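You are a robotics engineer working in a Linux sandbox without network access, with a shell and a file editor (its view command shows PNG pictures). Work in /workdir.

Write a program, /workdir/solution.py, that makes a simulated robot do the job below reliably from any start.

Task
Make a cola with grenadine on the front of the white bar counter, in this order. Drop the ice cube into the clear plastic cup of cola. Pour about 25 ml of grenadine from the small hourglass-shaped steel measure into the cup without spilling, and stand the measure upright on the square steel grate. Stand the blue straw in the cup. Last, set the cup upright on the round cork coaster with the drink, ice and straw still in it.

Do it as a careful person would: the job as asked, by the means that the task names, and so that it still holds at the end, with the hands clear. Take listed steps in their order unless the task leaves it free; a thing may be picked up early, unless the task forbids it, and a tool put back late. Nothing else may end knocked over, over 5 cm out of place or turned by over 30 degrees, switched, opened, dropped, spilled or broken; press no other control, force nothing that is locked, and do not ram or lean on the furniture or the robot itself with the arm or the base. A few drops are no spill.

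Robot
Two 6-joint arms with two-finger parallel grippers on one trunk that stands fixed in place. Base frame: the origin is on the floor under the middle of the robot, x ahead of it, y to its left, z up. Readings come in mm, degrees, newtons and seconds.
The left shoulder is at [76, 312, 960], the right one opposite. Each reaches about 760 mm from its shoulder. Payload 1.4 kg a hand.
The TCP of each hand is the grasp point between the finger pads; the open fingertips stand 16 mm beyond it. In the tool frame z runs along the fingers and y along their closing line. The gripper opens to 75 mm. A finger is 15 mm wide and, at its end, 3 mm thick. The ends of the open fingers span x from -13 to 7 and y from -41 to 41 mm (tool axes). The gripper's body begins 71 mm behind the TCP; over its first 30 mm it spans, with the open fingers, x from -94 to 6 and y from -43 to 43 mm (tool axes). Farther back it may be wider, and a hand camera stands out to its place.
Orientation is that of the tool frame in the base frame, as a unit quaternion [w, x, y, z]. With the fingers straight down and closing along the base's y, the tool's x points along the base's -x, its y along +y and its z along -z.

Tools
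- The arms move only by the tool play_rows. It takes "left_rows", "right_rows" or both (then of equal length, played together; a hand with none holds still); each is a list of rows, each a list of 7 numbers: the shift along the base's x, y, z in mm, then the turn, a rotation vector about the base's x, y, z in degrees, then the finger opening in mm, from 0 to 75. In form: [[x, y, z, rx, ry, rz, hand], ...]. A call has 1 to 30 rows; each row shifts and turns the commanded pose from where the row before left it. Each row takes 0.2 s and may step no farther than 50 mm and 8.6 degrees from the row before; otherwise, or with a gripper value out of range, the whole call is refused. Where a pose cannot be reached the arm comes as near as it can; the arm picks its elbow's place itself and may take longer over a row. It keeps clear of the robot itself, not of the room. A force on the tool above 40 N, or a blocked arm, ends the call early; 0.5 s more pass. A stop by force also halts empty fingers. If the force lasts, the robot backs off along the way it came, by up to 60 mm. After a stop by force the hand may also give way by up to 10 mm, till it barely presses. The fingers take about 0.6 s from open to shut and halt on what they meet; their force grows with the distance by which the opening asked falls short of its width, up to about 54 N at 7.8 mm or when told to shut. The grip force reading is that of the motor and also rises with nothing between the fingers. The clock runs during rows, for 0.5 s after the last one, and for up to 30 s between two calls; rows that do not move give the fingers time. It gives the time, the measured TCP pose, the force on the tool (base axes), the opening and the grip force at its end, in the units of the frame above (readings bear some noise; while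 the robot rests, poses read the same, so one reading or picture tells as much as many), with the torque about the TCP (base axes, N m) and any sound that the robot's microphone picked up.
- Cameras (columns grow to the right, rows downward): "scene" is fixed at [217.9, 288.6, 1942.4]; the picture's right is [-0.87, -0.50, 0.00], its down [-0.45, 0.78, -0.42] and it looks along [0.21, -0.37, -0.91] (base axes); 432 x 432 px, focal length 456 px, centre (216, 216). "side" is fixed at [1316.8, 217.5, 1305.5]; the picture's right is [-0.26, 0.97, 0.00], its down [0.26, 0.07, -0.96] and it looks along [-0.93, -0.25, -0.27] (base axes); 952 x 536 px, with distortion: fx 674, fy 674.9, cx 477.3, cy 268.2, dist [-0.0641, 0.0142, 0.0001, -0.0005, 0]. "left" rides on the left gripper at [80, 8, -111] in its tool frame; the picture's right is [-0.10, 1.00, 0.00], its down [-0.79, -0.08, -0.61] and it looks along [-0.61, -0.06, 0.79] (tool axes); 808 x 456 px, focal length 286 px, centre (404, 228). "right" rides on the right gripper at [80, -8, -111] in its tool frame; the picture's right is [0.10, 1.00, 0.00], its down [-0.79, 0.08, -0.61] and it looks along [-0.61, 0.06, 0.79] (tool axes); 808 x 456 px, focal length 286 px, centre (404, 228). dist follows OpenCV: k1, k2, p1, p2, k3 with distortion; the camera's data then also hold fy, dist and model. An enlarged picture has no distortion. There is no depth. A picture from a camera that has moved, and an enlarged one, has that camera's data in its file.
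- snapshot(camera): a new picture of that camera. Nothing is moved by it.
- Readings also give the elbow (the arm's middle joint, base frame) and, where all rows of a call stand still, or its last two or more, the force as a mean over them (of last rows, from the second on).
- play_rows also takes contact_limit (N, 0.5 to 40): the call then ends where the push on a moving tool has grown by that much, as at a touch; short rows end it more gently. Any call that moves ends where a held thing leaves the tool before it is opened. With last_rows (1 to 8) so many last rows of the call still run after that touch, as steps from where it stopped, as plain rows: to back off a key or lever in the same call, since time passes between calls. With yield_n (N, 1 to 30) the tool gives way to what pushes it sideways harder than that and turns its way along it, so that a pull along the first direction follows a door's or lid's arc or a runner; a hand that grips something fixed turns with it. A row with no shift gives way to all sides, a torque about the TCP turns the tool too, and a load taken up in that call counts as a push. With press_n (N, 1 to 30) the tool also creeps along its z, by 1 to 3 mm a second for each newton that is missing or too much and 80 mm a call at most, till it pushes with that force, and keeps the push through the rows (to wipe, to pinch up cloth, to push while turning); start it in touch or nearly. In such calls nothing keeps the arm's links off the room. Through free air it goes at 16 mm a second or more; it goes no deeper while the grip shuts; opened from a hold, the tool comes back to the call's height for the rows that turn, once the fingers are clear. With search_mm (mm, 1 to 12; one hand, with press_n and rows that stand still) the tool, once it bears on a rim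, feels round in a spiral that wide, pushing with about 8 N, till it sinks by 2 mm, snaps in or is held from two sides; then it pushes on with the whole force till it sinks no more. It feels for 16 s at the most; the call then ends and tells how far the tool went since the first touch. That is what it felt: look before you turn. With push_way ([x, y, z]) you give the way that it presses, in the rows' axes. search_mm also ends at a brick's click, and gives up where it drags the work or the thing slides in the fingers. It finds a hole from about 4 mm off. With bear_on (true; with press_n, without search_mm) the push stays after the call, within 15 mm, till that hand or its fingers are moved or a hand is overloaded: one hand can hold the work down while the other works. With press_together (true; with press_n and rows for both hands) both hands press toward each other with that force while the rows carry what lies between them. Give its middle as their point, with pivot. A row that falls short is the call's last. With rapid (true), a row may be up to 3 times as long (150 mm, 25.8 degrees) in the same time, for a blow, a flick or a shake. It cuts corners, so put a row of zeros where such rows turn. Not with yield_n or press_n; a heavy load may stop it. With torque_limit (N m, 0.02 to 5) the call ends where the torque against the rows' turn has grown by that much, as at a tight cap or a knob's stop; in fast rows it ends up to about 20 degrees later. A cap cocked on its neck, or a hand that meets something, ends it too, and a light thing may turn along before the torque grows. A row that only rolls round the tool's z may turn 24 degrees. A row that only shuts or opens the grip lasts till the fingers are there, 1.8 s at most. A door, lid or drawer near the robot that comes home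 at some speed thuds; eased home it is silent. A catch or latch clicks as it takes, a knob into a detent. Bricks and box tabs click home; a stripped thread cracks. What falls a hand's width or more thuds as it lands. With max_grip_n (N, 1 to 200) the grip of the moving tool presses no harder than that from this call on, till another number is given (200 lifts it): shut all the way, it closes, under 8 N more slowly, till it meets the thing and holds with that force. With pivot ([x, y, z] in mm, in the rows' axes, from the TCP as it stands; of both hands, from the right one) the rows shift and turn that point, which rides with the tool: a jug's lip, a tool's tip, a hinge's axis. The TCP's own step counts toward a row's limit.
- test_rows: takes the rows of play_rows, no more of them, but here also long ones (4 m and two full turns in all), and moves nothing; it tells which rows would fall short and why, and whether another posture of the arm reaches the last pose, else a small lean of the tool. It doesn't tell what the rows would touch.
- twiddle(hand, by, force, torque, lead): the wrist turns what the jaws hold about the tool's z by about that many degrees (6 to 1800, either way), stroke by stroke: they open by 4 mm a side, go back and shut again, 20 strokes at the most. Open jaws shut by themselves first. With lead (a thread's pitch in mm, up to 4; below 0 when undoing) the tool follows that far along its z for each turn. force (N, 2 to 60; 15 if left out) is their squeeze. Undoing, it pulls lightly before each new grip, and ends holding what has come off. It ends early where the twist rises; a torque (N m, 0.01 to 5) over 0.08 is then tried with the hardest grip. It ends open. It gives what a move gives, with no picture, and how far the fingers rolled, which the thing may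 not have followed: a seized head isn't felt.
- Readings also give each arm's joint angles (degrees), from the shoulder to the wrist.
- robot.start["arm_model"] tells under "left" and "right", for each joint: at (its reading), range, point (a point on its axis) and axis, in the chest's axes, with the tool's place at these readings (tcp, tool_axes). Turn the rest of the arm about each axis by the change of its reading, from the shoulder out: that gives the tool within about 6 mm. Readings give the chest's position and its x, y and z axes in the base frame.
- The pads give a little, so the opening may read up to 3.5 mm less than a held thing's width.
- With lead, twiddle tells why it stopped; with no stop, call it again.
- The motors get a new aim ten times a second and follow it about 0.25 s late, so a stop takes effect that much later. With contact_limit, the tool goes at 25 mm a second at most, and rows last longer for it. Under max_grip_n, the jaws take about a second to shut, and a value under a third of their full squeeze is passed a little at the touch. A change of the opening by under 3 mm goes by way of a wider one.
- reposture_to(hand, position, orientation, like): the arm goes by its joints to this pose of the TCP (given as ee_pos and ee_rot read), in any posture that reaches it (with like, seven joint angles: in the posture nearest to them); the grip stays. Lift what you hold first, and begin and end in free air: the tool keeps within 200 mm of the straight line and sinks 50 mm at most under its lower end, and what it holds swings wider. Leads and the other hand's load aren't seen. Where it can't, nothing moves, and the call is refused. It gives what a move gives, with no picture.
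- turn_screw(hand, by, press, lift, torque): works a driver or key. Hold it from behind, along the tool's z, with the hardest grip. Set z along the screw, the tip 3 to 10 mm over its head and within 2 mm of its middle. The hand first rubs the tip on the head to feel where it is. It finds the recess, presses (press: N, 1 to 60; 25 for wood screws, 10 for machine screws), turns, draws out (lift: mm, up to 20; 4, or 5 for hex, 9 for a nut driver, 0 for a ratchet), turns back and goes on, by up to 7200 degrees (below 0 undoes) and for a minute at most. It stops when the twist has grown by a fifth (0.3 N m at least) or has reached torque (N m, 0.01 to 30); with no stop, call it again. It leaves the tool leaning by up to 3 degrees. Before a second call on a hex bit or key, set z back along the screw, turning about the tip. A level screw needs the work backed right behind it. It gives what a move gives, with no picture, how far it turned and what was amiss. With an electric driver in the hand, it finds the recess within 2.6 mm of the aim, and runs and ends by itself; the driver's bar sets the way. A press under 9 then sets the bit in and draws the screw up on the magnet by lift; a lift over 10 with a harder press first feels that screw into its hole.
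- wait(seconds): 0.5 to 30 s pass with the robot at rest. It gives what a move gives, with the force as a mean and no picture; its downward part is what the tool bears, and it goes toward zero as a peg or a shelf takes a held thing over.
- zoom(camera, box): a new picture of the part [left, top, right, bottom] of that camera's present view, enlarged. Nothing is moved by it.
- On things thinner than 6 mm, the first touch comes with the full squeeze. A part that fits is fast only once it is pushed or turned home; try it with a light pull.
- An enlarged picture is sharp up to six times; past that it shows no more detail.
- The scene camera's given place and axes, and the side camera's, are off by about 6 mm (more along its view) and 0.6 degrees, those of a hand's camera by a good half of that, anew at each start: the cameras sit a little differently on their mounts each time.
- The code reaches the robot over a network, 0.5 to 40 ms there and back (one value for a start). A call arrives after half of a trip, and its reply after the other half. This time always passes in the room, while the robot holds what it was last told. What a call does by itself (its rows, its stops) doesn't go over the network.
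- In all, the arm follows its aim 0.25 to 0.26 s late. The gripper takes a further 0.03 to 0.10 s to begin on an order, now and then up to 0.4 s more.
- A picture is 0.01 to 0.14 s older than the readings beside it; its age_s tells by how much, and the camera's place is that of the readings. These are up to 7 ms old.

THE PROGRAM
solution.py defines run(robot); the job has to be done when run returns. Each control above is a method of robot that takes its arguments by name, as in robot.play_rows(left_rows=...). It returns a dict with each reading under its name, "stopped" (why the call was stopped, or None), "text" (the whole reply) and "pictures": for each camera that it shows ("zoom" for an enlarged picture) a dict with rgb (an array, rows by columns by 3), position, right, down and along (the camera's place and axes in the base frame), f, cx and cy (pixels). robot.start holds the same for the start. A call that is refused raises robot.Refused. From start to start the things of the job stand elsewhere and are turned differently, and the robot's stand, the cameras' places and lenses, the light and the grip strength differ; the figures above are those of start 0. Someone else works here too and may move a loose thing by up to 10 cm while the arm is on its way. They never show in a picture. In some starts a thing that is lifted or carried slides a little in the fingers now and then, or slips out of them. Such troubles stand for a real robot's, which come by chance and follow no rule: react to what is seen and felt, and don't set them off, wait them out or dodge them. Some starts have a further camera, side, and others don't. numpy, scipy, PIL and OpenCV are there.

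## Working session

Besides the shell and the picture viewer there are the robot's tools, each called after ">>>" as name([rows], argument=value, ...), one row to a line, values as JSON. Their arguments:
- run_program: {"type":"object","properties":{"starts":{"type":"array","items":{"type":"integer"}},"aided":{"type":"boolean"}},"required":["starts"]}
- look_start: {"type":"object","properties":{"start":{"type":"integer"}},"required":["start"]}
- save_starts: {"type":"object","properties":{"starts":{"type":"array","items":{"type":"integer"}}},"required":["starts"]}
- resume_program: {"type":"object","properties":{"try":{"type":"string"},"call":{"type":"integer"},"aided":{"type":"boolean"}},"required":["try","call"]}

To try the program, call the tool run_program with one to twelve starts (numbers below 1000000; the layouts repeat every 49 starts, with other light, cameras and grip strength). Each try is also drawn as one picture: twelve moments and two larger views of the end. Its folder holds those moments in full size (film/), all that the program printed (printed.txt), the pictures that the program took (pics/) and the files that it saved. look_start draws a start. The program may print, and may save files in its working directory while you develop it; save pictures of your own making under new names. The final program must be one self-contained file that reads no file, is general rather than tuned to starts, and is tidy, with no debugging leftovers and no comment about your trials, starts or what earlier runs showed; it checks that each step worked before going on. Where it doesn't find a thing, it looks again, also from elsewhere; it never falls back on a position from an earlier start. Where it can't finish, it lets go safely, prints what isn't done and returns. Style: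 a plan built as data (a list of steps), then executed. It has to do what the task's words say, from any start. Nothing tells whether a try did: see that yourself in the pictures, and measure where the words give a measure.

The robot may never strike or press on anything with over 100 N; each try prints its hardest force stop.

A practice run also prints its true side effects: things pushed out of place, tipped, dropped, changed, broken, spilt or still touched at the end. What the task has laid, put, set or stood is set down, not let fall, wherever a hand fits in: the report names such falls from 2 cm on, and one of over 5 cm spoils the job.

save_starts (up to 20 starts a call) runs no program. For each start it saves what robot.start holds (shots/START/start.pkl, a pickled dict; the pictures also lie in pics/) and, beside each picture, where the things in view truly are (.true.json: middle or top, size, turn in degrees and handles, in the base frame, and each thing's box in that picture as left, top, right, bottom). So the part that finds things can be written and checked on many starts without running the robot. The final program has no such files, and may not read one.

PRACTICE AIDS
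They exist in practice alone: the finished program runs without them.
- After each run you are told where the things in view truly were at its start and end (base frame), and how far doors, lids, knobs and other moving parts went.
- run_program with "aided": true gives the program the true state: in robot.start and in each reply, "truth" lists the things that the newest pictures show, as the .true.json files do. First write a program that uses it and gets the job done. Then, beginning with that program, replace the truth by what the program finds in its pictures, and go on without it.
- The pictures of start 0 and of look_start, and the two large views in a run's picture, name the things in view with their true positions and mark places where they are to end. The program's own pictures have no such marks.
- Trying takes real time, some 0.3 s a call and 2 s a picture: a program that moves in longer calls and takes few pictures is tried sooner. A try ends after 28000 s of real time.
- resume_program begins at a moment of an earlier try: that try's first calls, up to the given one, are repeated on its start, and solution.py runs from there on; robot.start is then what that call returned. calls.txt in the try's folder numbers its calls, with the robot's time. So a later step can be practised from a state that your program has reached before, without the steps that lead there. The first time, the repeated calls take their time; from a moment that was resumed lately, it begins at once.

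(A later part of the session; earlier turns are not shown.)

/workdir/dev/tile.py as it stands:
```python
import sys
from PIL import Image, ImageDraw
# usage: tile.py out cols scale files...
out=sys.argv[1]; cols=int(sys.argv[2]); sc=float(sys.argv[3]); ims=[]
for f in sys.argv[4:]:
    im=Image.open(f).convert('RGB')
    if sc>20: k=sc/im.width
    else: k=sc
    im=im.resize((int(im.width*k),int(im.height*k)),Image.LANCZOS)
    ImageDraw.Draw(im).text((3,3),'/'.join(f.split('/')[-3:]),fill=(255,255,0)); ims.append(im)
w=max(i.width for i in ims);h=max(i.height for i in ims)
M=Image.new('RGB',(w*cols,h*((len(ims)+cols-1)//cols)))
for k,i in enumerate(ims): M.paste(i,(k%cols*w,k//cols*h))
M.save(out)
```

```bash
cd /workdir; cut -c1-200 runs/014_start50/log.txt | grep -v "fit scene 0.[6-9].*\(coaster\|grate\|straw\)"
```

```text
[13] == raise the arms True real 18
[13] mosaic
[13] find 0.87 coaster est-true [ 8.3 -3.8  0. ] tilt 0/0
[13] find 0.62 cup est-true [ 7.4 -3.6 -0.5] tilt 0/0
[13] find 0.74 measure est-true [ 8.5 -3.4  0. ] tilt 0/0
[13] find 0.65 grate est-true [ 9.1 -4.1  0. ] tilt 0/0
[13] find 0.95 straw est-true [ 8.3 -4.3 -0.5] tilt 90/90
[13] find 0.68 ice cube est-true [ 7.9 -3.6  0. ] tilt 0/0
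[13] == find the things True real 8
[81] == calibrate the arms True real 137
[81] cal left [ 0.3 -0.2 -1.1 -1.1  0.6  0.7] [-3.5 -1.   1.4 -1.4  1.4  1.2] chi [1.5 1.  1.1 2.6 1.6]
[81] cal right [-0.2 -0.7 -0.1  0.4 -0.2 -1.6] [ 6.2  0.6  1.2  2.6 -2.8  3.7] chi [1.1 1.2 0.9 1.7 1.7]
[81] CHECKPOINT 3 call 37
[81] fit scene 0.63 [1.6 1.  0.  0.  0.  0. ] cup est-true [ 1.2  0.9 -0.5] tilt 0/0 pic [1]
[81] level 11.75 pic 2
[81] fit scene 0.64 [-0. -1.  0.  0.  0.  0.] cup est-true [ 1.2 -0.2 -0.5] tilt 0/0 pic [4]
[81] fit scene 0.70 [ 0.7 -0.   0.   0.   0.   0. ] measure est-true [ 0.8  0.1 -0. ] tilt 0/0 pic [5]
[81] fit scene 0.56 [ 0.2  0.1 -0.   0.   0.   0.1] grate est-true [ 0.3 -0.1 -0. ] tilt 0/0 pic [6]
[81] fit scene 0.77 [-0.1 -0.1  0.   0.   0.   0.3] ice cube est-true [ 0.2 -0.1  0. ] tilt 0/0 pic [8]
[81] pick ice cube left pitch 46 [-5.6  0.  24.4]
[88] sight 0.64 chi 3.8 [-0.9 -0.3  0.1]
[88] fit hand 0.64 [-1.6  0.6  0.   0.   0.  -0.3] ice cube est-true [-3.1  0.   0. ] tilt 0/0 pic [9]
[91] sight 0.63 chi 1.8 [-0.3  0.2 -0.2]
[91] fit hand 0.62 [ 1.3 -1.6  0.   0.   0.   0.9] ice cube est-true [-1.9 -1.7  0. ] tilt 0/0 pic [10]
[96] settle [-2.   1.3 -1.8] -> [ 1.1  0.1 -1.1] 1
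[99]   MOVED ice cube [3. 0. 0.] tilt 1 hands [11, 950] call 52
[99] grip 0 left 25.3 tcp [662.7 226.9 921.7] shifted [ 3.  -0.7 -1.6] q [  2.  56.  43.  42.  67. -27.]
[102] picked call 54 ice cube est-true [-2.6  0.4 -0.1] tilt 0/1
[104] sight 0.44 chi 1.7 [-0.4  0.6  0.4]
[104] fit hand 0.52 [-0.4  0.9  0.   0.   0.   0. ] cup est-true [-0.7  0.6 -0.5] tilt 0/0 pic [13]
[107] CHECKPOINT bring_ice_cup call 57
[107] brought ice cube est-true [-3.2  1.8 -0.4] tilt 10/11 cost 7.2
[108] settle [ 0.5  2.1 -1.3] -> [ 0.9  0.2 -0.5] 1
[112] grip 38 left 37.6 tcp [651.8 102.  993.5] shifted [-0.1  1.5 -1.2] q [18. 44. 56. 26. 89. -1.]
[120] fit scene 0.63 [ 0.4 -0.3  0.   0.   0.   0. ] cup est-true [-0.2  0.3 -0.5] tilt 0/0 pic [14]
[120] level 15.5 pic 15
[120] ice (array([ 8., -4.]), np.float32(600.60486)) [  8.  -2. -25.]
[120] == drop the ice cube into the cup True real 116
[120] CHECKPOINT 4 call 64
[120] fit scene 0.64 [ 0.3 -0.3  0.   0.   0.   0. ] cup est-true [ 0.   0.  -0.5] tilt 0/0 pic [18]
[120] fit scene 0.70 [0.2 0.1 0.  0.  0.  0. ] measure est-true [-0.5  0.1 -0. ] tilt 0/0 pic [19]
[120] fit scene 0.56 [-0.  -0.1 -0.   0.   0.   0. ] grate est-true [-1.2 -0.4 -0. ] tilt 0/0 pic [20]
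[120] pick measure left pitch 20 [ 0.  0. 73.]
[129] sight 0.46 chi 2.2 [-0.2  0.2 -0.8]
[129] fit hand 0.33 [ 3.7 -3.   0.   0.   0.   0. ] measure est-true [ 2.  -2.6 -0. ] tilt 0/0 pic [22]
[132] sight 0.44 chi 2.9 [-0.6 -0.2  0.4]
[132] fit hand 0.26 [0.9 0.7 0.  0.  0.  0. ] measure est-true [ 2.7 -1.9 -0. ] tilt 0/0 pic [23]
[132] fit scene 0.28 [-3.6  2.9  0.   0.   0.   0. ] measure est-true [-1.8  0.3 -0. ] tilt 0/0 pic [24]
[132] SETBACK the measure is not where it was
[144] mosaic
[144] find 0.86 coaster est-true [-2.6  0.2  0. ] tilt 0/0
[144] find 0.62 cup est-true [-2.9  0.1 -0.5] tilt 0/0
[144] find 0.73 measure est-true [-2.5  0.4  0. ] tilt 0/0
[144] find 0.65 grate est-true [-2.7  0.  -0. ] tilt 0/0
[144] find 0.96 straw est-true [-1.4 -0.2 -0.5] tilt 90/90
[144] fit scene 0.63 [1.7 0.  0.  0.  0.  0. ] cup est-true [-1.2  0.1 -0.5] tilt 0/0 pic [27]
[144] fit scene 0.71 [0.7 0.  0.  0.  0.  0. ] measure est-true [-1.9  0.5  0. ] tilt 0/0 pic [28]
[144] fit scene 0.57 [ 0.   0.1 -0.   0.   0.   0.1] grate est-true [-2.7  0.1 -0. ] tilt 0/0 pic [29]
[144] pick measure left pitch 20 [ 0.  0. 73.]
[155] sight 0.47 chi 1.6 [-0.2  0.2  0. ]
[155] fit hand 0.39 [ 2.2 -1.4  0.   0.   0.   0. ] measure est-true [ 0.3 -0.8  0. ] tilt 0/0 pic [31]
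[158] sight 0.43 chi 2.6 [-0.5  0.3 -0.1]
[158] fit hand 0.36 [-2.   0.9  0.   0.   0.   0. ] measure est-true [-2.5  0.5  0. ] tilt 0/0 pic [32]
[163] settle [ 0.8  0.8 -0.8] -> [ 0.8  0.8 -0.8] 0
[165] grip 0 left 40.4 tcp [660.2 -93.  971.4] shifted [ 0.6 -0.6 -0.8] q [33. 65. 34. 12. 93.  0.]
[167] sight 0.51 chi 2.6 [-0.1 -0.   0. ]
[167] held hand 0.44 [ 0.2 -0.5 -0.9  0.   0.1 -0.2] measure est-true [-1.   1.3 -0.7] tilt 1/2 pic [34]
[167] picked call 103 measure est-true [-1.   1.3 -0.7] tilt 1/2
[174] sight 0.00
[174] held hand 0.37 [ 0.5 -0.1  0.1  0.  -0.1 -0. ] measure est-true [-0.6  1.9 -1.9] tilt 1/1 pic [36]
[174] fit hand 0.17 [-7.6  3.8  0.   0.   0.   0. ] cup est-true [-9.   4.1 -0.5] tilt 0/0 pic [37]
[174] fit scene 0.00 [4.  1.6 0.  0.  0.  0. ] cup est-true [ 2.6  1.9 -0.5] tilt 0/0 pic [38]
[174] SETBACK the cup is not where it was
[188] mosaic
[188] find 0.86 coaster est-true [-2.9  0.3  0. ] tilt 0/0
[188] find 0.62 cup est-true [-3.2  0.3 -0.5] tilt 0/0
[188] find 0.65 grate est-true [-3.2  0.2  0. ] tilt 0/0
[188] find 0.96 straw est-true [-1.8  0.2 -0.5] tilt 90/90
[204] sight 0.00
[204] held hand 0.32 [-2.  -1.2 -3.  -0.3 -1.7 -1.4] measure est-true [-1.2  0.4 -1. ] tilt 1/1 pic [40]
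[204] fit hand 0.16 [0.5 0.3 0.  0.  0.  0. ] cup est-true [-2.6  0.6 -0.5] tilt 0/0 pic [41]
[204] fit scene 0.00 [-22.3  -8.5   0.    0.    0.    0. ] cup est-true [-25.5  -8.2  -0.5] tilt 0/0 pic [42]
[204] SETBACK no hand can reach the cup from here
[218] mosaic
[218] find 0.86 coaster est-true [-3.   0.3  0. ] tilt 0/0
[218] find 0.62 cup est-true [-3.2  0.3 -0.5] tilt 0/0
[218] find 0.65 grate est-true [-3.1  0.2  0. ] tilt 0/0
[218] find 0.96 straw est-true [-1.8  0.2 -0.5] tilt 90/90
[234] settle [ 0.1  1.3 -1.1] -> [ 0.1  1.3 -1.1] 0
[237] lower [ 5.6 -2.4 -0.3 -0.3 -1.3  0.1] 5 z [900.0, 988.0]
[237] release w 40.1 measure est-true [ 0.5 -1.2 -0.3] tilt 1/1 z [900.0, 988.0]
[238] grip 75.0 left 74.9 tcp [539.3 132.6 975.2] shifted [ 0.2 -0.1  0.3] q [ 19.  13. 120. -22.  91.  -1.]
[240] released {'name': 'spirit measure', 'centre': [531.0, 136.0, 944.0], 'size': [44.0, 42.0, 88.0], 'yaw': -18.0, 'tilt': 0, 'foot_top_z': [900.0, 988.0]}
[240] sight 0.28
[240] fit hand 0.27 [-0.7  0.2  0.  -0.  -0.  -0. ] measure est-true [ 0.8 -1.2 -0. ] tilt 0/0 pic [45]
[247] fit scene 0.63 [ 1.9 -0.   0.   0.   0.   0. ] cup est-true [-1.3  0.3 -0.5] tilt 0/0 pic [47]
[247] fit scene 0.56 [ 0.1  0.2  0.   0.   0.  -0.1] grate est-true [-2.9  0.4  0. ] tilt 0/0 pic [48]
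[247] fit scene 0.66 [-3.1  1.8  0.   0.   0.   0. ] measure est-true [-2.3  0.6 -0. ] tilt 0/0 pic [50]
[247] pick measure left pitch 20 [ 0.  0. 73.]
[252] sight 0.30
[252] fit hand 0.33 [-2.5  0.7  0.  -0.  -0.   0. ] measure est-true [-4.8  1.3 -0. ] tilt 0/0 pic [51]
[256] sight 0.29
[256] fit hand 0.25 [ 4.9 -2.4  0.   0.   0.   0. ] measure est-true [ 0.1 -1.1 -0. ] tilt 0/0 pic [52]
[256] fit scene 0.57 [ 2.8 -0.9  0.   0.   0.   0. ] measure est-true [-2.   0.4 -0. ] tilt 0/0 pic [53]
[260] settle [ 0.1  0.8 -0.9] -> [ 0.1  0.8 -0.9] 0
[263] grip 0 left 40.5 tcp [533.1 134.9 971.6] shifted [-0.  -0.8 -0.5] q [ 18.  12. 122. -23.  88.  -1.]
[265] sight 0.27
[265] held hand 0.35 [ 5.2 -2.6 -0.5 -1.2 -3.2 -0.2] measure est-true [-0.3 -2.   0.3] tilt 3/1 pic [55]
[265] picked call 163 measure est-true [-0.3 -2.  -0.7] tilt 3/1
[270] settle [-2.4  0.2 -3.1] -> [-0.8  0.3 -2.7] 1
[273] lower [ 5.9 -2.8 -0.1 -0.5 -1.5 -0.1] 6 z [900.0, 989.0]
[273] release w 40.5 measure est-true [ 0.  -1.6 -1.1] tilt 2/2 z [900.0, 989.0]
[275] grip 75.0 left 74.8 tcp [534.4 135.1 972.6] shifted [0.1 1.  0.5] q [ 18.  12. 120. -19.  88.  -1.]
[277] released {'name': 'spirit measure', 'centre': [530.0, 137.0, 944.0], 'size': [44.0, 42.0, 88.0], 'yaw': -18.0, 'tilt': 0, 'foot_top_z': [900.0, 988.0]}
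[277] sight 0.37 chi 2.0 [-0.5 -0.3 -0.1]
[277] fit hand 0.37 [-2.2  2.2  0.   0.   0.  -0. ] measure est-true [ 1.1 -1.  -0. ] tilt 0/0 pic [58]
[284] fit scene 0.64 [-0.3 -0.3  0.   0.   0.   0. ] cup est-true [-1.5 -0.3 -0.5] tilt 0/0 pic [60]
[284] fit scene 0.55 [ 0.  -0.1  0.   0.  -0.   0. ] grate est-true [-2.8 -0.2  0. ] tilt 0/0 pic [61]
[284] fit scene 0.62 [-3.   1.6  0.  -0.   0.   0. ] measure est-true [-1.9  0.6 -0. ] tilt 0/0 pic [63]
[284] pick measure left pitch 20 [ 0.  0. 73.]
[289] sight 0.30 chi 2.5 [-0.7  0.3 -0.3]
[289] fit hand 0.31 [-2.1 -0.8  0.   0.  -0.   0. ] measure est-true [-4.  -0.2 -0. ] tilt 0/0 pic [64]
[293] sight 0.29
[293] fit hand 0.26 [ 2.9  0.1  0.  -0.   0.   0. ] measure est-true [-1.  -0.1 -0. ] tilt 0/0 pic [65]
[293] fit scene 0.58 [ 2.5  0.5  0.  -0.   0.   0. ] measure est-true [-1.4  0.2 -0. ] tilt 0/0 pic [66]
[297] settle [-0.2  0.1 -1.3] -> [-0.2  0.1 -1.3] 0
[299] grip 0 left 40.2 tcp [534.3 135.8 974.6] shifted [ 1.8 -0.1  2.9] q [ 18.  12. 122. -23.  88.  -1.]
[301] sight 0.24
[301] held hand 0.34 [ 2.3 -1.4  0.2 -0.6 -1.5 -0.2] measure est-true [-0.9 -1.2  0.1] tilt 1/0 pic [68]
[301] picked call 191 measure est-true [-0.9 -1.2 -0.9] tilt 1/0
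[307] sight 0.00
[307] held hand 0.37 [-0.6 -0.1 -0.  -0.2  1.2 -0.3] measure est-true [-1.5  0.1 -0.3] tilt 2/2 pic [70]
[307] fit hand 0.17 [-2.4  0.3  0.   0.   0.   0. ] cup est-true [-3.9  0.  -0.5] tilt 0/0 pic [71]
[307] fit scene 0.02 [-7.6 -3.   0.   0.   0.   0. ] cup est-true [-9.1 -3.3 -0.5] tilt 0/0 pic [72]
[309] CHECKPOINT bring_measure_cup call 195
[309] brought measure est-true [-1.7  0.5 -1.8] tilt 1/1 cost 20.7
[309] settle [-0.6  2.1 -3.8] -> [ 0.3  0.5 -0.4] 1
[317] pour measure est-true [-2.4 -1.  -0.1] tilt 64/64 40.1
[342] fit scene 0.62 [0.3 0.6 0.  0.  0.  0. ] cup est-true [-1.2  0.3 -0.5] tilt 0/0 pic [75]
[342] level 24.75 pic 76
[342] == pour the grenadine into the cup True real 1332
[342] CHECKPOINT 5 call 208
[363] sight 0.21
[363] held hand 0.40 [-0.9 -0.3  0.3 -0.4 -0.1 -0.6] measure est-true [-1.8  0.6  3.8] tilt 1/0 pic [78]
[363] fit hand 0.18 [-8.7 10.6 -0.   0.  -0.   4.4] grate est-true [-11.1  10.8   0. ] tilt 0/0 pic [79]
[363] fit scene 0.47 [ 0.1 -0.2  0.   0.  -0.   0.1] grate est-true [-2.4 -0.   0. ] tilt 0/0 pic [80]
[365] CHECKPOINT bring_measure_grate call 215
[365] brought measure est-true [-2.1  1.   2.8] tilt 0/1 cost 5.8
[368] settle [-0.9  1.   0.6] -> [-0.9  1.   0.6] 0
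[370] lower [ 2.6 -2.1  3.7 -1.1 -1.1 -0.1] 4 z [914.0, 1002.0]
[370] release w 40.1 measure est-true [-1.7  1.7  3.7] tilt 1/0 z [914.0, 1002.0]
[371] grip 75.0 left 74.9 tcp [ 510.3 -252.   989.9] shifted [-0.4 -0.1 -1.9] q [51. 61. 39. 11. 92. -0.]
[373] released {'name': 'spirit measure', 'centre': [507.0, -252.0, 958.0], 'size': [44.0, 42.0, 88.0], 'yaw': -48.0, 'tilt': 0, 'foot_top_z': [914.0, 1002.0]}
[373] sight 0.28
[373] fit hand 0.14 [ 5.5 -8.8 -0.  -0.   0.  -0. ] measure est-true [ 4.7 -7.9  0. ] tilt 0/0 pic [82]
[383] fit scene 0.49 [-1.9 -0.3 -0.  -0.   0.  -0. ] measure est-true [-2.7  0.6  0. ] tilt 0/0 pic [83]
[383] == stand the measure on the grate True real 101
[383] CHECKPOINT 6 call 227
[383] fit scene 0.62 [-0.  0.  0.  0.  0.  0.] cup est-true [-1.2  0.4 -0.5] tilt 0/0 pic [84]
[383] ice (array([-2.,  4.]), np.float32(349.24774)) [ -6.   4. -22.]
[383] fit scene 0.64 [ 0.  -0.3  0.   0.   0.   0. ] cup est-true [-1.2  0.  -0.5] tilt 0/0 pic [86]
[383] pick straw left pitch 66 [56.7  0.  17.8]
[388] sight 0.78 chi 3.0 [ 0.   0.1 -0.1]
[388] fit hand 0.96 [-0.3 -0.3 -0.   0.   0.  -0. ] straw est-true [-2.  -1.  -0.5] tilt 90/90 pic [88]
[390] sight 0.77 chi 4.3 [-0.8  0.2 -0.2]
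[390] fit hand 0.96 [ 1.  -0.1 -0.   0.   0.   0.1] straw est-true [-1.9 -0.9 -0.5] tilt 90/90 pic [89]
[395] settle [ 0.2 -0.7 -1.1] -> [ 0.2 -0.7 -1.1] 0
[397] lower [ 0.3 -0.6  0.7 -0.  -0.2 -0. ] 4 z None
[400] grip 0 left 6.0 tcp [591.4 368.8 917.7] shifted [ 2.5  1.4 -0.7] q [-8. 53. 43. 61. 86. -8.]
[402] picked call 244 straw est-true [-2.1 -0.8  0.1] tilt 90/90
[407] sight 0.00
[407] fit hand 0.00 [0.9 1.5 0.  0.  0.  0. ] cup est-true [-1.5  1.5 -0.5] tilt 0/0 pic [92]
[407] fit scene 0.01 [ 3.1 -2.   0.   0.   0.   0. ] cup est-true [ 0.7 -2.1 -0.5] tilt 0/0 pic [93]
[407] CHECKPOINT bring_straw_cup call 247
[407] brought straw est-true [-1.  -0.5 -1.2] tilt 19/161 cost 1.9
[410] settle [ 0.1  0.5 -8.3] -> [-0.7  2.2  5.5] 4
[416] settle [ 0.5 -0.1  2.3] -> [ 0.5 -0.1  2.3] 0
[418] lower [ 1.4  0.6  0.4 -0.4 -1.3  0.1] 5 z [903.0, 1049.0]
[418] release w 6.0 straw est-true [ 1.6  0.8 -0.5] tilt 18/161 z [903.0, 1049.0]
[419]   MOVED straw [ 2. 20. -8.] tilt 146 hands [61, 827] call 259
[419] grip 24 left 24.0 tcp [ 683.1   97.  1030.7] shifted [ 0.6 -0.2 -5.2] q [ 21.  43.  90. -52. 105.   6.]
[421] released {'name': 'paper straw', 'centre': [676.0, 108.0, 968.0], 'size': [7.0, 7.0, 150.0], 'yaw': -108.0, 'tilt': 146, 'foot_top_z': [903.0, 1032.0]}
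[427] fit scene 0.60 [0.  0.4 0.  0.  0.  0. ] cup est-true [-2.4  0.4 -0.5] tilt 0/0 pic [95]
[427] straw 0.99 straw est-true [1.  2.4 1.3] tilt 29/146 pic 96
[427] == stand the straw in the cup True real 64
[427] CHECKPOINT 7 call 263
[427] fit scene 0.60 [ 0.  -0.3  0.   0.   0.   0. ] cup est-true [-2.4  0.  -0.5] tilt 0/0 pic [99]
[427] pick cup left pitch 40 [ -2.  -37.4  74. ]
[433] sight 0.53 chi 1.5 [0.2 0.2 0.1]
[433] fit hand 0.55 [ 1.4 -0.3  0.   0.   0.   0. ] cup est-true [-0.7 -0.2 -0.5] tilt 0/0 pic [100]
[437] sight 0.53 chi 1.3 [0.2 0.  0.1]
[437] fit hand 0.48 [1.1 0.3 0.  0.  0.  0. ] cup est-true [ 0.6  0.2 -0.5] tilt 0/0 pic [101]
[441] settle [1.6 0.  0.5] -> [1.6 0.  0.5] 0
[444]   MOVED cup [ 4. -2.  1.] tilt 1 hands [49, 832] call 272
[444]   MOVED straw [-40.   1.   0.] tilt 144 hands [53, 845] call 272
[444] grip 0 left 6.2 tcp [645.4  67.  974.3] shifted [ 0.7  1.6 -0.1] q [23. 53. 42. 36. 95. -2.]
[446] sight 0.64 chi 1.8 [ 0.3 -0.2 -0. ]
[446] held hand 0.67 [ 2.9 -3.2 -1.6 -0.2  2.5 -0.7] cup est-true [ 3.2  0.6 -1.5] tilt 3/1 pic [103]
[446] picked call 275 cup est-true [ 3.2  0.6 -1.5] tilt 3/1
[451] sight 0.36 chi 2.9 [-0.7  0.2 -0. ]
[451] held hand 0.62 [-0.4 -1.3 -0.4 -0.8  0.7 -0.9] cup est-true [ 1.6 -1.6  0.1] tilt 2/1 pic [105]
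[451] fit hand 0.43 [ 0.8 -0.8  0.   0.   0.   0. ] coaster est-true [-3.  -0.3  0. ] tilt 0/0 pic [106]
[454] CHECKPOINT bring_cup_coaster call 278
[454] brought cup est-true [ 1.7 -1.7  0.4] tilt 1/2 cost 0.3
[457] settle [ 0.8  0.1 -1.1] -> [ 0.8  0.1 -1.1] 0
[459]   MOVED coaster [ 3. -1.  0.] tilt 0 hands [88, 691] call 283
[459] lower [ 2.5 -1.7  2.  -0.4 -0.7  0.1] 4 z [904.0, 993.0]
[459] release w 6.1 cup est-true [ 1.9 -2.1 -0.3] tilt 1/3 z [904.0, 993.0]
[461]   MOVED straw [27.  3.  3.] tilt 141 hands [45, 683] call 285
[461] grip 34 left 34.3 tcp [494.2 -29.4 983.2] shifted [ 0.3 -0.6  0.6] q [38. 25. 88. 14. 94. -6.]
[463]   MOVED straw [ 0. -1. -3.] tilt 143 hands [58, 696] call 286
[463] released {'name': 'clear plastic cup', 'centre': [518.0, -2.0, 947.0], 'size': [82.0, 80.0, 82.0], 'yaw': -62.0, 'tilt': 0, 'foot_top_z': [906.0, 988.0]}
[463] sight 0.36 chi 4.0 [-0.2  0.3  0. ]
[463] fit hand 0.46 [-1.2 -1.  -0.  -0.  -0.   0. ] cup est-true [-0.1 -2.2 -0.5] tilt 0/0 pic [108]
[471] fit scene 0.67 [-2.9  2.7 -0.  -0.  -0.   0. ] cup est-true [-2.9  0.5 -0.5] tilt 0/0 pic [109]
[471] == set the cup on the coaster True real 83
[471] CHECKPOINT 8 call 290
[471] fit scene 0.68 [ 0.3  0.3 -0.   0.   0.   0. ] cup est-true [-2.6  0.8 -0.5] tilt 0/0 pic [111]
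[471] straw 0.96 straw est-true [-2.4  2.7 -1.5] tilt 35/143 pic 112
[471] == have the straw in the served cup True real 1
[471] calls 291 real 1868 cpu 80
```

View /workdir/runs/014_start50/film.png

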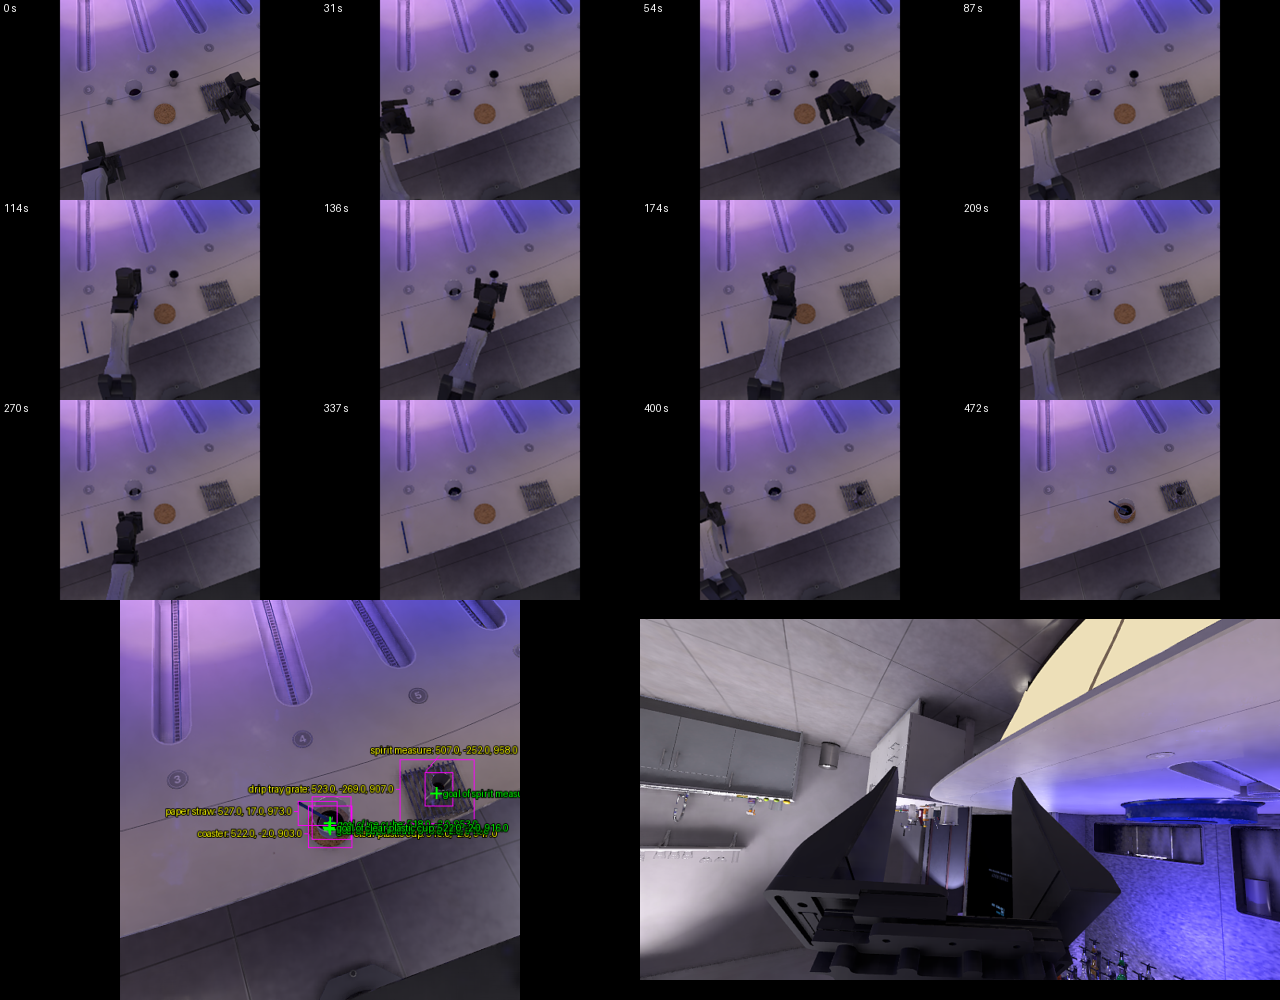

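```bash
cd /workdir; cut -c1-200 runs/014_start16/log.txt | grep -v "fit scene 0.[5-9].*\(coaster\|grate\|straw\|cup\)" | grep -v CHECK; echo; cut -c1-200 runs/014_start46/log.txt | grep -v "fit scene 0.[5-9].*\(coaster\|grate\|straw\|cup\)"| head -50
```

```text
[13] == raise the arms True real 14
[13] mosaic
[13] find 0.74 coaster est-true [-5.8  4.1  0. ] tilt 0/0
[13] find 0.72 cup est-true [-8.4  6.  -0.5] tilt 0/0
[13] find 0.75 measure est-true [-2.6  3.6  0. ] tilt 0/0
[13] find 0.64 grate est-true [-4.1  2.   0. ] tilt 0/0
[13] find 0.95 straw est-true [-9.3  7.  -0.5] tilt 90/90
[13] find 0.82 ice cube est-true [-7.3  6.9  0. ] tilt 0/0
[13] == find the things True real 9
[80] == calibrate the arms True real 134
[80] cal left [-0.1 -0.9 -0.2 -0.4  0.6 -2.5] [-3.4 -1.   0.1  1.6  4.5 -5. ] chi [1.  1.2 0.8 1.7 1.4]
[80] cal right [ 0.2  0.3 -0.6  0.9 -0.8 -3.3] [ 0.8  1.7  3.6  2.9 -5.  -0.1] chi [1.3 1.1 1.4 1.7 1.7]
[80] level 14.25 pic 2
[80] fit scene 0.71 [-0.5  0.3  0.   0.   0.   0. ] measure est-true [-0.5  0.2  0. ] tilt 0/0 pic [5]
[80] fit scene 0.91 [0.2 0.3 0.  0.  0.  1.8] ice cube est-true [0.2 0.4 0. ] tilt 0/0 pic [8]
[80] pick ice cube left pitch 36 [-11.5   0.   23.1]
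[88] sight 0.48 chi 1.5 [-0.   3.2  2.6]
[88] fit hand 0.54 [-3.2  3.8  0.   0.   0.   2.4] ice cube est-true [-1.7  4.3  0. ] tilt 0/0 pic [9]
[92] sight 0.50 chi 2.2 [-0.4  0.8 -0.4]
[92] fit hand 0.63 [-1.2  1.4  0.   0.   0.   0.1] ice cube est-true [-3.3  6.   0. ] tilt 0/0 pic [10]
[97] settle [ 1.   1.4 -1.9] -> [0.8 0.2 1.8] 2
[101] grip 0 left 25.4 tcp [682.3 178.4 925.6] shifted [-0.3 -0.9  0.7] q [  5.  60.  40.  34.  57. -25.]
[103] picked call 56 ice cube est-true [-2.6  4.8  0.1] tilt 0/0
[106] sight 0.53 chi 1.4 [ 0.1 -0.7 -0. ]
[106] fit hand 0.56 [0.8 0.8 0.  0.  0.  0. ] cup est-true [ 1.9  1.  -0.5] tilt 0/0 pic [13]
[106] brought ice cube est-true [-3.8  3.4  1.3] tilt 9/9 cost 7.2
[106] settle [ 0.2 -1.5  1.3] -> [ 0.2 -1.5  1.3] 0
[111] grip 38 left 38.2 tcp [583.5 131.  998.8] shifted [ 0.  -0.  -0.4] q [18. 33. 67. 35. 90.  3.]
[118] level 19.0 pic 15
[118] ice (array([-6.,  4.]), np.float32(608.10535)) [ -7.   3. -25.]
[118] == drop the ice cube into the cup True real 117
[118] fit scene 0.70 [0.4 0.  0.  0.  0.  0. ] measure est-true [-0.4 -0.6  0. ] tilt 0/0 pic [19]
[118] pick measure right pitch 25 [ 0.  0. 73.]
[124] sight 0.41 chi 2.9 [-0.9 -2.1  2.2]
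[124] fit hand 0.34 [-3.1  0.5  0.   0.   0.   0. ] measure est-true [-2.3 -1.2  0. ] tilt 0/0 pic [22]
[127] sight 0.40 chi 2.3 [-0.1  1.   0.3]
[127] fit hand 0.31 [ 0.  -0.3  0.   0.   0.   0. ] measure est-true [-3.6 -1.2  0. ] tilt 0/0 pic [23]
[130] settle [ 0.2 -0.   0.2] -> [ 0.2 -0.   0.2] 0
[133] grip 0 right 42.1 tcp [ 711.8 -296.7  972.4] shifted [ 0.5 -0.7 -0.7] q [ 0. 44. 68.  1. 91.  3.]
[135] sight 0.40 chi 1.5 [ 0.   0.3 -0.2]
[135] held hand 0.41 [ 1.5 -0.2 -1.5 -0.1 -1.  -0.2] measure est-true [-2.3 -0.3 -1.3] tilt 0/1 pic [25]
[135] picked call 79 measure est-true [-2.3 -0.3 -1.3] tilt 0/1
[145] settle [-3.6 -1.9 -5.2] -> [ 0.8 -0.1 -0.5] 1
[147] lower [ 1.9  2.4  1.6  0.6 -0.5 -0. ] 5 z [900.0, 989.0]
[147] release w 42.1 measure est-true [-1.7  0.8  1.6] tilt 1/1 z [900.0, 989.0]
[148] grip 75.0 right 75.1 tcp [540.   23.6 976. ] shifted [0.2 0.1 0.3] q [35. 27. 95. -8. 95.  5.]
[150] released {'name': 'spirit measure', 'centre': [543.0, 19.0, 944.0], 'size': [44.0, 42.0, 88.0], 'yaw': -57.0, 'tilt': 0, 'foot_top_z': [900.0, 988.0]}
[150] sight 0.44 chi 4.0 [ 0.6  1.  -0.6]
[150] fit hand 0.41 [ 3.   1.4  0.  -0.   0.  -0. ] measure est-true [1.5 2.8 0. ] tilt 0/0 pic [28]
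[158] fit scene 0.70 [-1.6 -3.2  0.  -0.   0.   0. ] measure est-true [-0.1 -0.4  0. ] tilt 0/0 pic [33]
[158] pick measure left pitch 20 [ 0.  0. 73.]
[165] sight 0.39 chi 1.8 [-1.2 -0.5 -0.3]
[165] fit hand 0.39 [-1.4  2.   0.  -0.   0.  -0. ] measure est-true [-1.7  1.3  0. ] tilt 0/0 pic [34]
[169] sight 0.33 chi 2.2 [-0.4 -0.3 -0.1]
[169] fit hand 0.32 [ 1.6 -0.1  0.  -0.   0.  -0. ] measure est-true [-0.3  1.   0. ] tilt 0/0 pic [35]
[173] settle [ 0.  -0.8 -0.8] -> [ 0.  -0.8 -0.8] 0
[176] grip 0 left 41.2 tcp [542.5  21.7 975.6] shifted [ 1.5 -1.1  3.4] q [ 30.  23. 106. -20.  89.   2.]
[178] sight 0.36 chi 3.2 [-0.  -0.6 -0.2]
[178] held hand 0.41 [ 2.  -3.1  0.2 -1.2 -1.4 -0.9] measure est-true [ 0.4  0.1 -0.2] tilt 1/1 pic [37]
[178] picked call 105 measure est-true [ 0.4  0.1 -0.2] tilt 1/1
[184] sight 0.22
[184] held hand 0.33 [ 0.3  0.1 -0.1 -0.   0.3 -0. ] measure est-true [ 1.4  1.7 -1.6] tilt 1/3 pic [39]
[184] fit hand 0.14 [-2.6  2.8  0.   0.   0.   0. ] cup est-true [-3.2  1.6 -0.5] tilt 0/0 pic [40]
[186] brought measure est-true [ 1.1  1.  -1.1] tilt 1/2 cost 7.7
[187] settle [-0.6 -0.2 -5.1] -> [-0.4 -0.6 -0.7] 1
[195] pour measure est-true [-0.3  0.3 -1.3] tilt 64/66 40.5
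[218] level 28.25 pic 45
[218] == pour the grenadine into the cup True real 664
[236] settle [ 0.3  1.9 -3.1] -> [1.1 0.2 0.6] 1
[238] lower [ 3.9 -2.7 -1.  -0.6 -1.  -0.1] 6 z [899.0, 991.0]
[238] release w 40.0 measure est-true [ 2.9  0.4 -2. ] tilt 1/4 z [899.0, 991.0]
[240]   MOVED measure [-1. -3. -1.] tilt 0 hands [29, 703] call 132
[240] grip 75.0 left 74.9 tcp [541.9  17.4 975.2] shifted [ 0.1 -0.7  0.7] q [ 31.  23. 106. -19.  91.   2.]
[242] released {'name': 'spirit measure', 'centre': [539.0, 10.0, 944.0], 'size': [44.0, 42.0, 88.0], 'yaw': -62.0, 'tilt': 0, 'foot_top_z': [900.0, 988.0]}
[242] sight 0.35 chi 1.9 [ 0.3 -0.1 -0.1]
[242] fit hand 0.38 [-6.7 -2.4 -0.   0.  -0.   0. ] measure est-true [-2.1  0.5  0. ] tilt 0/0 pic [48]
[250] fit scene 0.67 [ 1.9 -0.9 -0.  -0.  -0.  -0. ] measure est-true [-0.2 -0.4 -0. ] tilt 0/0 pic [53]
[250] pick measure right pitch 25 [ 0.  0. 73.]
[256] sight 0.49 chi 3.4 [ 0.6 -0.2 -0.4]
[256] fit hand 0.47 [-0.7  2.  -0.   0.   0.   0. ] measure est-true [-1.1  1.5 -0. ] tilt 0/0 pic [54]
[260] sight 0.38 chi 1.9 [0.4 0.3 0.1]
[260] fit hand 0.35 [-1.1 -1.3 -0.  -0.   0.  -0. ] measure est-true [-2.1  0.  -0. ] tilt 0/0 pic [55]
[265] settle [ 0.5 -2.7 -1.2] -> [ 0.5 -0.9 -0.4] 1
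[267] grip 0 right 42.1 tcp [535.7  12.8 971.6] shifted [-0.1  0.1 -1. ] q [ 34.  25. 100. -11.  95.   5.]
[270] sight 0.39 chi 2.5 [ 0.  -0.1 -0.2]
[270] held hand 0.45 [ 1.3  1.5  0.1  0.6 -0.8  0.2] measure est-true [-0.1  0.   0.9] tilt 1/1 pic [57]
[270] picked call 151 measure est-true [-0.1  0.   0.9] tilt 1/1
[279] sight 0.22
[279] held hand 0.44 [0.1 0.2 0.1 0.1 0.  0.1] measure est-true [-1.3 -2.4 -0.8] tilt 0/1 pic [59]
[279] fit hand 0.22 [-6.8 -3.7  0.   0.   0.   2.2] grate est-true [-8.6 -4.9 -0. ] tilt 0/0 pic [60]
[279] fit scene 0.49 [-0.5  0.1  0.   0.   0.   0. ] grate est-true [-2.4 -1.1 -0. ] tilt 0/0 pic [61]
[279] brought measure est-true [-1.3 -2.4 -0.8] tilt 0/1 cost 0.0
[284] settle [-2.6  0.8 -4.5] -> [-0.6  0.1 -0.5] 1
[287] lower [ 5.9 -0.5 -1.5 -0.2 -1.1  0.1] 6 z [914.0, 1003.0]
[287] release w 41.7 measure est-true [-1.  -0.7 -1.5] tilt 1/1 z [914.0, 1003.0]
[288] grip 75.0 right 74.9 tcp [ 547.3 -394.   983.9] shifted [0. 0. 0.] q [-11.   9. 117. -14.  90.   3.]
[291] released {'name': 'spirit measure', 'centre': [550.0, -396.0, 958.0], 'size': [44.0, 42.0, 88.0], 'yaw': -106.0, 'tilt': 0, 'foot_top_z': [914.0, 1002.0]}
[291] sight 0.27
[291] fit hand 0.21 [-3.5 -0.3  0.   0.   0.  -0. ] measure est-true [-4.6 -2.2 -0. ] tilt 0/0 pic [63]
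[296] fit scene 0.45 [-0.8  0.4  0.   0.   0.  -0. ] measure est-true [-1.9 -1.5 -0. ] tilt 0/0 pic [64]
[296] == stand the measure on the grate True real 298
[296] ice (array([-6.,  2.]), np.float32(603.0096)) [ -6.   3. -21.]
[296] pick straw left pitch 66 [56.7  0.  17.8]
[300] sight 0.76 chi 2.8 [ 0.9  0.2 -0.2]
[300] fit hand 0.97 [-0.8 -0.1  0.   0.   0.  -0.1] straw est-true [-0.9 -0.9 -0.5] tilt 90/90 pic [69]
[304] sight 0.75 chi 2.3 [-0.   0.2 -0. ]
[304] fit hand 0.97 [0.  0.4 0.  0.  0.  0.1] straw est-true [-1.2 -0.3 -0.5] tilt 90/90 pic [70]
[308] settle [ 1.4 -0.4  0.6] -> [ 1.4 -0.4  0.6] 0
[311] lower [-2.1  0.1 -1.2 -0.1  0.6 -0.1] 5 z None
[314] grip 0 left 6.2 tcp [584.8 271.4 916.8] shifted [ 4.6 -1.8  0.3] q [ 4. 50. 49. 57. 91.  5.]
[316] picked call 186 straw est-true [-1.7 -0.9  0.5] tilt 90/90
[322] sight 0.00
[322] fit hand 0.00 [0.4 1.8 0.  0.  0.  0. ] cup est-true [ 0.4  1.1 -0.5] tilt 0/0 pic [73]
[324] brought straw est-true [ 0.6  1.2 -2.4] tilt 19/161 cost 2.3
[324] settle [ 0.4  0.5 -0.6] -> [ 0.4  0.5 -0.6] 0
[329] settle [ 0.7 -0.4  1.3] -> [ 0.7 -0.4  1.3] 0
[332] lower [ 0.5 -1.2 -1.  -0.  -0.9 -0.2] 5 z [903.0, 1049.0]
[332] release w 6.2 straw est-true [ 0.9  0.1 -1.8] tilt 18/161 z [903.0, 1049.0]
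[333]   MOVED straw [-19.  -9.  -9.] tilt 145 hands [58, 815] call 198
[333] grip 24 left 23.9 tcp [ 603.9  103.2 1029.1] shifted [ 0.8  0.7 -4.1] q [ 13.  32. 112. -67.  62.  -5.]
[335] released {'name': 'paper straw', 'centre': [594.0, 101.0, 967.0], 'size': [7.0, 7.0, 150.0], 'yaw': -120.0, 'tilt': 145, 'foot_top_z': [904.0, 1031.0]}
[340] straw 0.96 straw est-true [ 0.1  0.8 -2.9] tilt 37/145 pic 77
[340] == stand the straw in the cup True real 111
[340] pick cup left pitch 40 [-2.  37.4 74. ]
[346] sight 0.48 chi 2.2 [-0.6 -0.4 -0. ]
[346] fit hand 0.51 [ 1.8 -0.1  0.   0.   0.   0. ] cup est-true [ 1.1 -2.  -0.5] tilt 0/0 pic [81]
[349] sight 0.47 chi 2.0 [-0.4 -0.2  0. ]
[349] fit hand 0.56 [0.2 0.  0.  0.  0.  0. ] cup est-true [ 1.  -2.1 -0.5] tilt 0/0 pic [82]
[354] settle [ 0.4  1.7 -0.6] -> [ 0.4  1.7 -0.6] 0
[357]   MOVED cup [ 7. -2.  1.] tilt 2 hands [51, 824] call 211
[357]   MOVED straw [-18.  10.   1.] tilt 145 hands [63, 801] call 211
[357] grip 0 left 5.6 tcp [598.7 162.  976.1] shifted [ 2.9 -2.3  2.7] q [14. 30. 79. 20. 90.  8.]
[359] sight 0.47 chi 1.5 [-0.1 -0.1  0. ]
[359] held hand 0.64 [ 9.5 -2.7 -3.3  1.3  1.7  0.7] cup est-true [ 4.8 -4.6 -4. ] tilt 2/2 pic [84]
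[359] picked call 214 cup est-true [ 4.8 -4.6 -4. ] tilt 2/2
[365] sight 0.41 chi 4.2 [-0.2 -0.1 -0.3]
[365] held hand 0.65 [ 0.1  0.4 -1.   0.6  1.4 -1.3] cup est-true [ 3.  -7.8 -1.5] tilt 2/3 pic [86]
[365] fit hand 0.39 [ 0.5 -1.9  0.   0.   0.   0. ] coaster est-true [-2.1 -3.5  0. ] tilt 0/0 pic [87]
[368] brought cup est-true [ 3.3 -8.  -1.8] tilt 0/5 cost 0.3
[372] settle [-1.5  0.9 -4.5] -> [-1.3 -0.6 -0.5] 1
[374]   MOVED coaster [ 4. -3.  0.] tilt 0 hands [92, 605] call 224
[374] lower [ 1.6 -2.3  0.6 -0.4 -0.5 -0.2] 5 z [903.0, 997.0]
[374] release w 5.6 cup est-true [ 3.4 -7.3 -2.7] tilt 1/6 z [903.0, 997.0]
[376]   MOVED cup [ 4.  0. -3.] tilt 0 hands [52, 593] call 226
[376]   MOVED straw [50. -9. -1.] tilt 145 hands [54, 573] call 226
[376] grip 34 left 33.9 tcp [556.4 -80.4 985.9] shifted [0.2 0.2 0. ] q [37. 45. 56. 24. 93. 11.]
[378] released {'name': 'clear plastic cup', 'centre': [550.0, -118.0, 947.0], 'size': [82.0, 80.0, 82.0], 'yaw': -85.0, 'tilt': 0, 'foot_top_z': [906.0, 988.0]}
[378] sight 0.45 chi 4.3 [-0.3 -0.7 -0.1]
[378] fit hand 0.55 [ 1.1  2.1  0.  -0.   0.   0. ] cup est-true [ 0.6 -5.7 -0.5] tilt 0/0 pic [90]
[387] == set the cup on the coaster True real 224
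[387] straw 0.96 straw est-true [-2.2 -1.7 -1.6] tilt 35/145 pic 94
[387] == have the straw in the served cup True real 1
[387] calls 233 real 1583 cpu 73

[2]   reply left hand out of reach, approached as fa row 8 (row 8: joint 4 at its end (1 is at the shoulder); short by 4.0 mm and 0.0 degrees)
[3] SETBACK the left arm was stopped (left hand out of reach, approached as far as the arm can)
[14] mosaic
[14] find 0.85 coaster est-true [-5.  -4.9  0. ] tilt 0/0
[14] find 0.73 cup est-true [-5.9 -4.3 -0.5] tilt 0/0
[14] find 0.66 measure est-true [-4.4 -4.4  0. ] tilt 0/0
[14] find 0.66 grate est-true [-4.5 -4.9  0. ] tilt 0/0
[14] find 0.95 straw est-true [-6.4 -4.7 -0.5] tilt 90/90
[14] find 0.70 ice cube est-true [-5.1 -4.9  0. ] tilt 0/0
[14] == raise the arms True real 25
[14] == find the things True real 0
[85] == calibrate the arms True real 145
[85] cal left [ 0.  -0.9 -0.   0.4  0.2 -0.2] [-3.5 -0.1  0.3 -2.  -3.5  5.2] chi [1.6 1.2 2.  1.5 1. ]
[85] cal right [-0.3 -0.1 -0.5  5.6 -0.9  0. ] [12.8 -0.8 -0.7 -0.2 -3.  -0.2] chi [2.  3.3 2.  2.9 2.7]
[85] CHECKPOINT 3 call 40
[85] level 12.5 pic 2
[85] fit scene 0.67 [-0.5 -0.2  0.   0.   0.   0. ] measure est-true [-0.2 -0.   0. ] tilt 0/0 pic [5]
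[85] fit scene 0.77 [-0.2  0.3  0.   0.   0.  -1.1] ice cube est-true [-0.1  0.1  0. ] tilt 0/0 pic [8]
[85] pick ice cube left pitch 33 [-11.7   0.   27.6]
[93] sight 0.37 chi 2.1 [-1.   0.5 -0.7]
[93] fit hand 0.35 [-5.7  3.2 -0.   0.   0.  -3.1] ice cube est-true [-8.5  3.6  0. ] tilt 0/0 pic [9]
[93] fit scene 0.79 [-0.   0.  -0.   0.   0.   0.1] ice cube est-true [-2.8  0.4  0. ] tilt 0/0 pic [10]
[97] sight 0.40 chi 3.0 [2.3 0.7 0.6]
[97] fit hand 0.52 [-8.7  4.3 -0.   0.   0.  -8.7] ice cube est-true [-7.8  5.8 -0. ] tilt 0/0 pic [11]
[103] settle [-0.2  0.  -1.3] -> [-0.2  0.  -1.3] 0
[108]   MOVED ice cube [ 21. -12.   0.] tilt 0 hands [30, 826] call 56
[108] grip 0 left 0.3 tcp [695.4  64.7 921.2] shifted [-0.9  0.1 -5.1] q [18. 63. 38. 22. 79. -7.]
[109] grip 54 left 53.5 tcp [695.4  64.7 921.2] shifted [0. 0. 0.] q [18. 63. 38. 22. 79. -7.]
[109] SETBACK the fingers missed the ice cube
[118] mosaic
[118] find 0.87 coaster est-true [ 1.7  1.  -0. ] tilt 0/0
[118] find 0.64 cup est-true [ 0.3  1.2 -0.5] tilt 0/0
[118] find 0.64 measure est-true [0.9 1.3 0. ] tilt 0/0
[118] find 0.63 grate est-true [0.6 2.1 0. ] tilt 0/0
[118] find 0.95 straw est-true [ 1.1  1.6 -0.5] tilt 90/90
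[118] find 0.70 ice cube est-true [0.7 1.3 0. ] tilt 0/0
[118] fit scene 0.66 [-0.3 -0.   0.   0.   0.   0. ] measure est-true [0.5 1.2 0. ] tilt 0/0 pic [16]
[118] fit scene 0.88 [0.1 0.3 0.  0.  0.  0.2] ice cube est-true [0.8 1.6 0. ] tilt 0/0 pic [19]
[118] SETBACK no hand can pick up the ice cube from here
[118] mosaic
[118] find 0.87 coaster est-true [1.6 1.  0. ] tilt 0/0
[118] find 0.65 cup est-true [ 0.3  1.2 -0.5] tilt 0/0
[118] find 0.65 measure est-true [0.7 1.3 0. ] tilt 0/0
[118] find 0.63 grate est-true [0.6 2.1 0. ] tilt 0/0
[118] find 0.95 straw est-true [ 1.1  1.6 -0.5] tilt 90/90
[118] find 0.70 ice cube est-true [0.7 1.2 0. ] tilt 0/0
[118] fit scene 0.64 [ 0.1 -0.1  0.   0.   0.   0. ] measure est-true [0.8 1.2 0. ] tilt 0/0 pic [23]
[118] fit scene 0.88 [0.1 0.4 0.  0.  0.  0.2] ice cube est-true [0.8 1.6 0. ] tilt 0/0 pic [26]
[118] SETBACK no hand can pick up the ice cube from here
[118] mosaic
```

```bash
cd /workdir; ls runs/014_start46 runs/014_start50 runs/014_start16 | grep -v "_fit" | tr '\n' ' '; head -8 runs/014_start46/calls.txt | cut -c1-300
```

```text
runs/014_start16: calls.txt d002_drink.jpg d011_side_pre.jpg d012_side_held.jpg d015_drink.jpg d016_side_cup.jpg d024_side_pre.jpg d026_side_held.jpg d027_side_release.jpg d036_side_pre.jpg d038_side_held.jpg d042_side_pour.jpg d043_pour.jpg d045_drink.jpg d046_side_cup.jpg d047_side_release.jpg d056_side_pre.jpg d058_side_held.jpg d062_side_release.jpg d071_side_pre.jpg d072_side_held.jpg d075_side_release.jpg d077_drink.jpg d078_side_cup.jpg d083_side_pre.jpg d085_side_held.jpg d089_side_release.jpg d092_side_cup.jpg d094_drink.jpg film film.png keep.pkl log.txt moves.pkl pics printed.txt solution.py state_3.pkl state_4.pkl state_5.pkl state_6.pkl state_7.pkl state_8.pkl state_bring_cup_coaster.pkl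 state_bring_ice_cup.pkl state_bring_measure_cup.pkl state_bring_measure_grate.pkl state_bring_straw_cup.pkl  runs/014_start46: calls.txt d002_drink.jpg d012_side_pre.jpg d013_mosaic.jpg d020_mosaic.jpg d027_mosaic.jpg d034_side_cup.jpg film film.png keep.pkl log.txt moves.pkl pics printed.txt solution.py state_3.pkl  runs/014_start50: calls.txt d002_drink.jpg d011_side_pre.jpg d012_side_held.jpg d015_drink.jpg d016_side_cup.jpg d025_mosaic.jpg d033_side_pre.jpg d035_side_held.jpg d039_mosaic.jpg d043_mosaic.jpg d044_side_release.jpg d054_side_pre.jpg d056_side_held.jpg d057_side_release.jpg d067_side_pre.jpg d069_side_held.jpg d073_side_pour.jpg d074_pour.jpg d076_drink.jpg d077_side_cup.jpg d081_side_release.jpg d090_side_pre.jpg d091_side_held.jpg d094_side_release.jpg d096_drink.jpg d097_side_cup.jpg d102_side_pre.jpg d104_side_held.jpg d107_side_release.jpg d110_side_cup.jpg d112_drink.jpg film film.png keep.pkl log.txt moves.pkl pics printed.txt solution.py state_3.pkl state_4.pkl state_5.pkl state_6.pkl state_7.pkl state_8.pkl state_bring_cup_coaster.pkl state_bring_ice_cup.pkl state_bring_measure_cup.pkl state_bring_measure_grate.pkl state_bring_straw_cup.pkl 1 2.2 s play_rows
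2 2.9 s reposture_to
3 5.2 s play_rows
4 9.6 s play_rows
5 13.9 s play_rows
6 13.9 s zoom
7 13.9 s zoom
8 13.9 s zoom
```

```bash
cd /workdir/runs; rm -f ../dev/a.png; python ../dev/tile.py ../dev/a.png 3 640 014_start46/d009* 014_start46/d011* 014_start46/d012* 014_start16/d009* 014_start16/d010* 014_start16/d011* 014_start50/d009* 014_start50/d010* 014_start50/d011* 014_start50/d073* 014_start50/d074* 014_start50/d077* 014_start16/d042* 014_start16/d043* 014_start16/d046*
```

```text
(no output)
```

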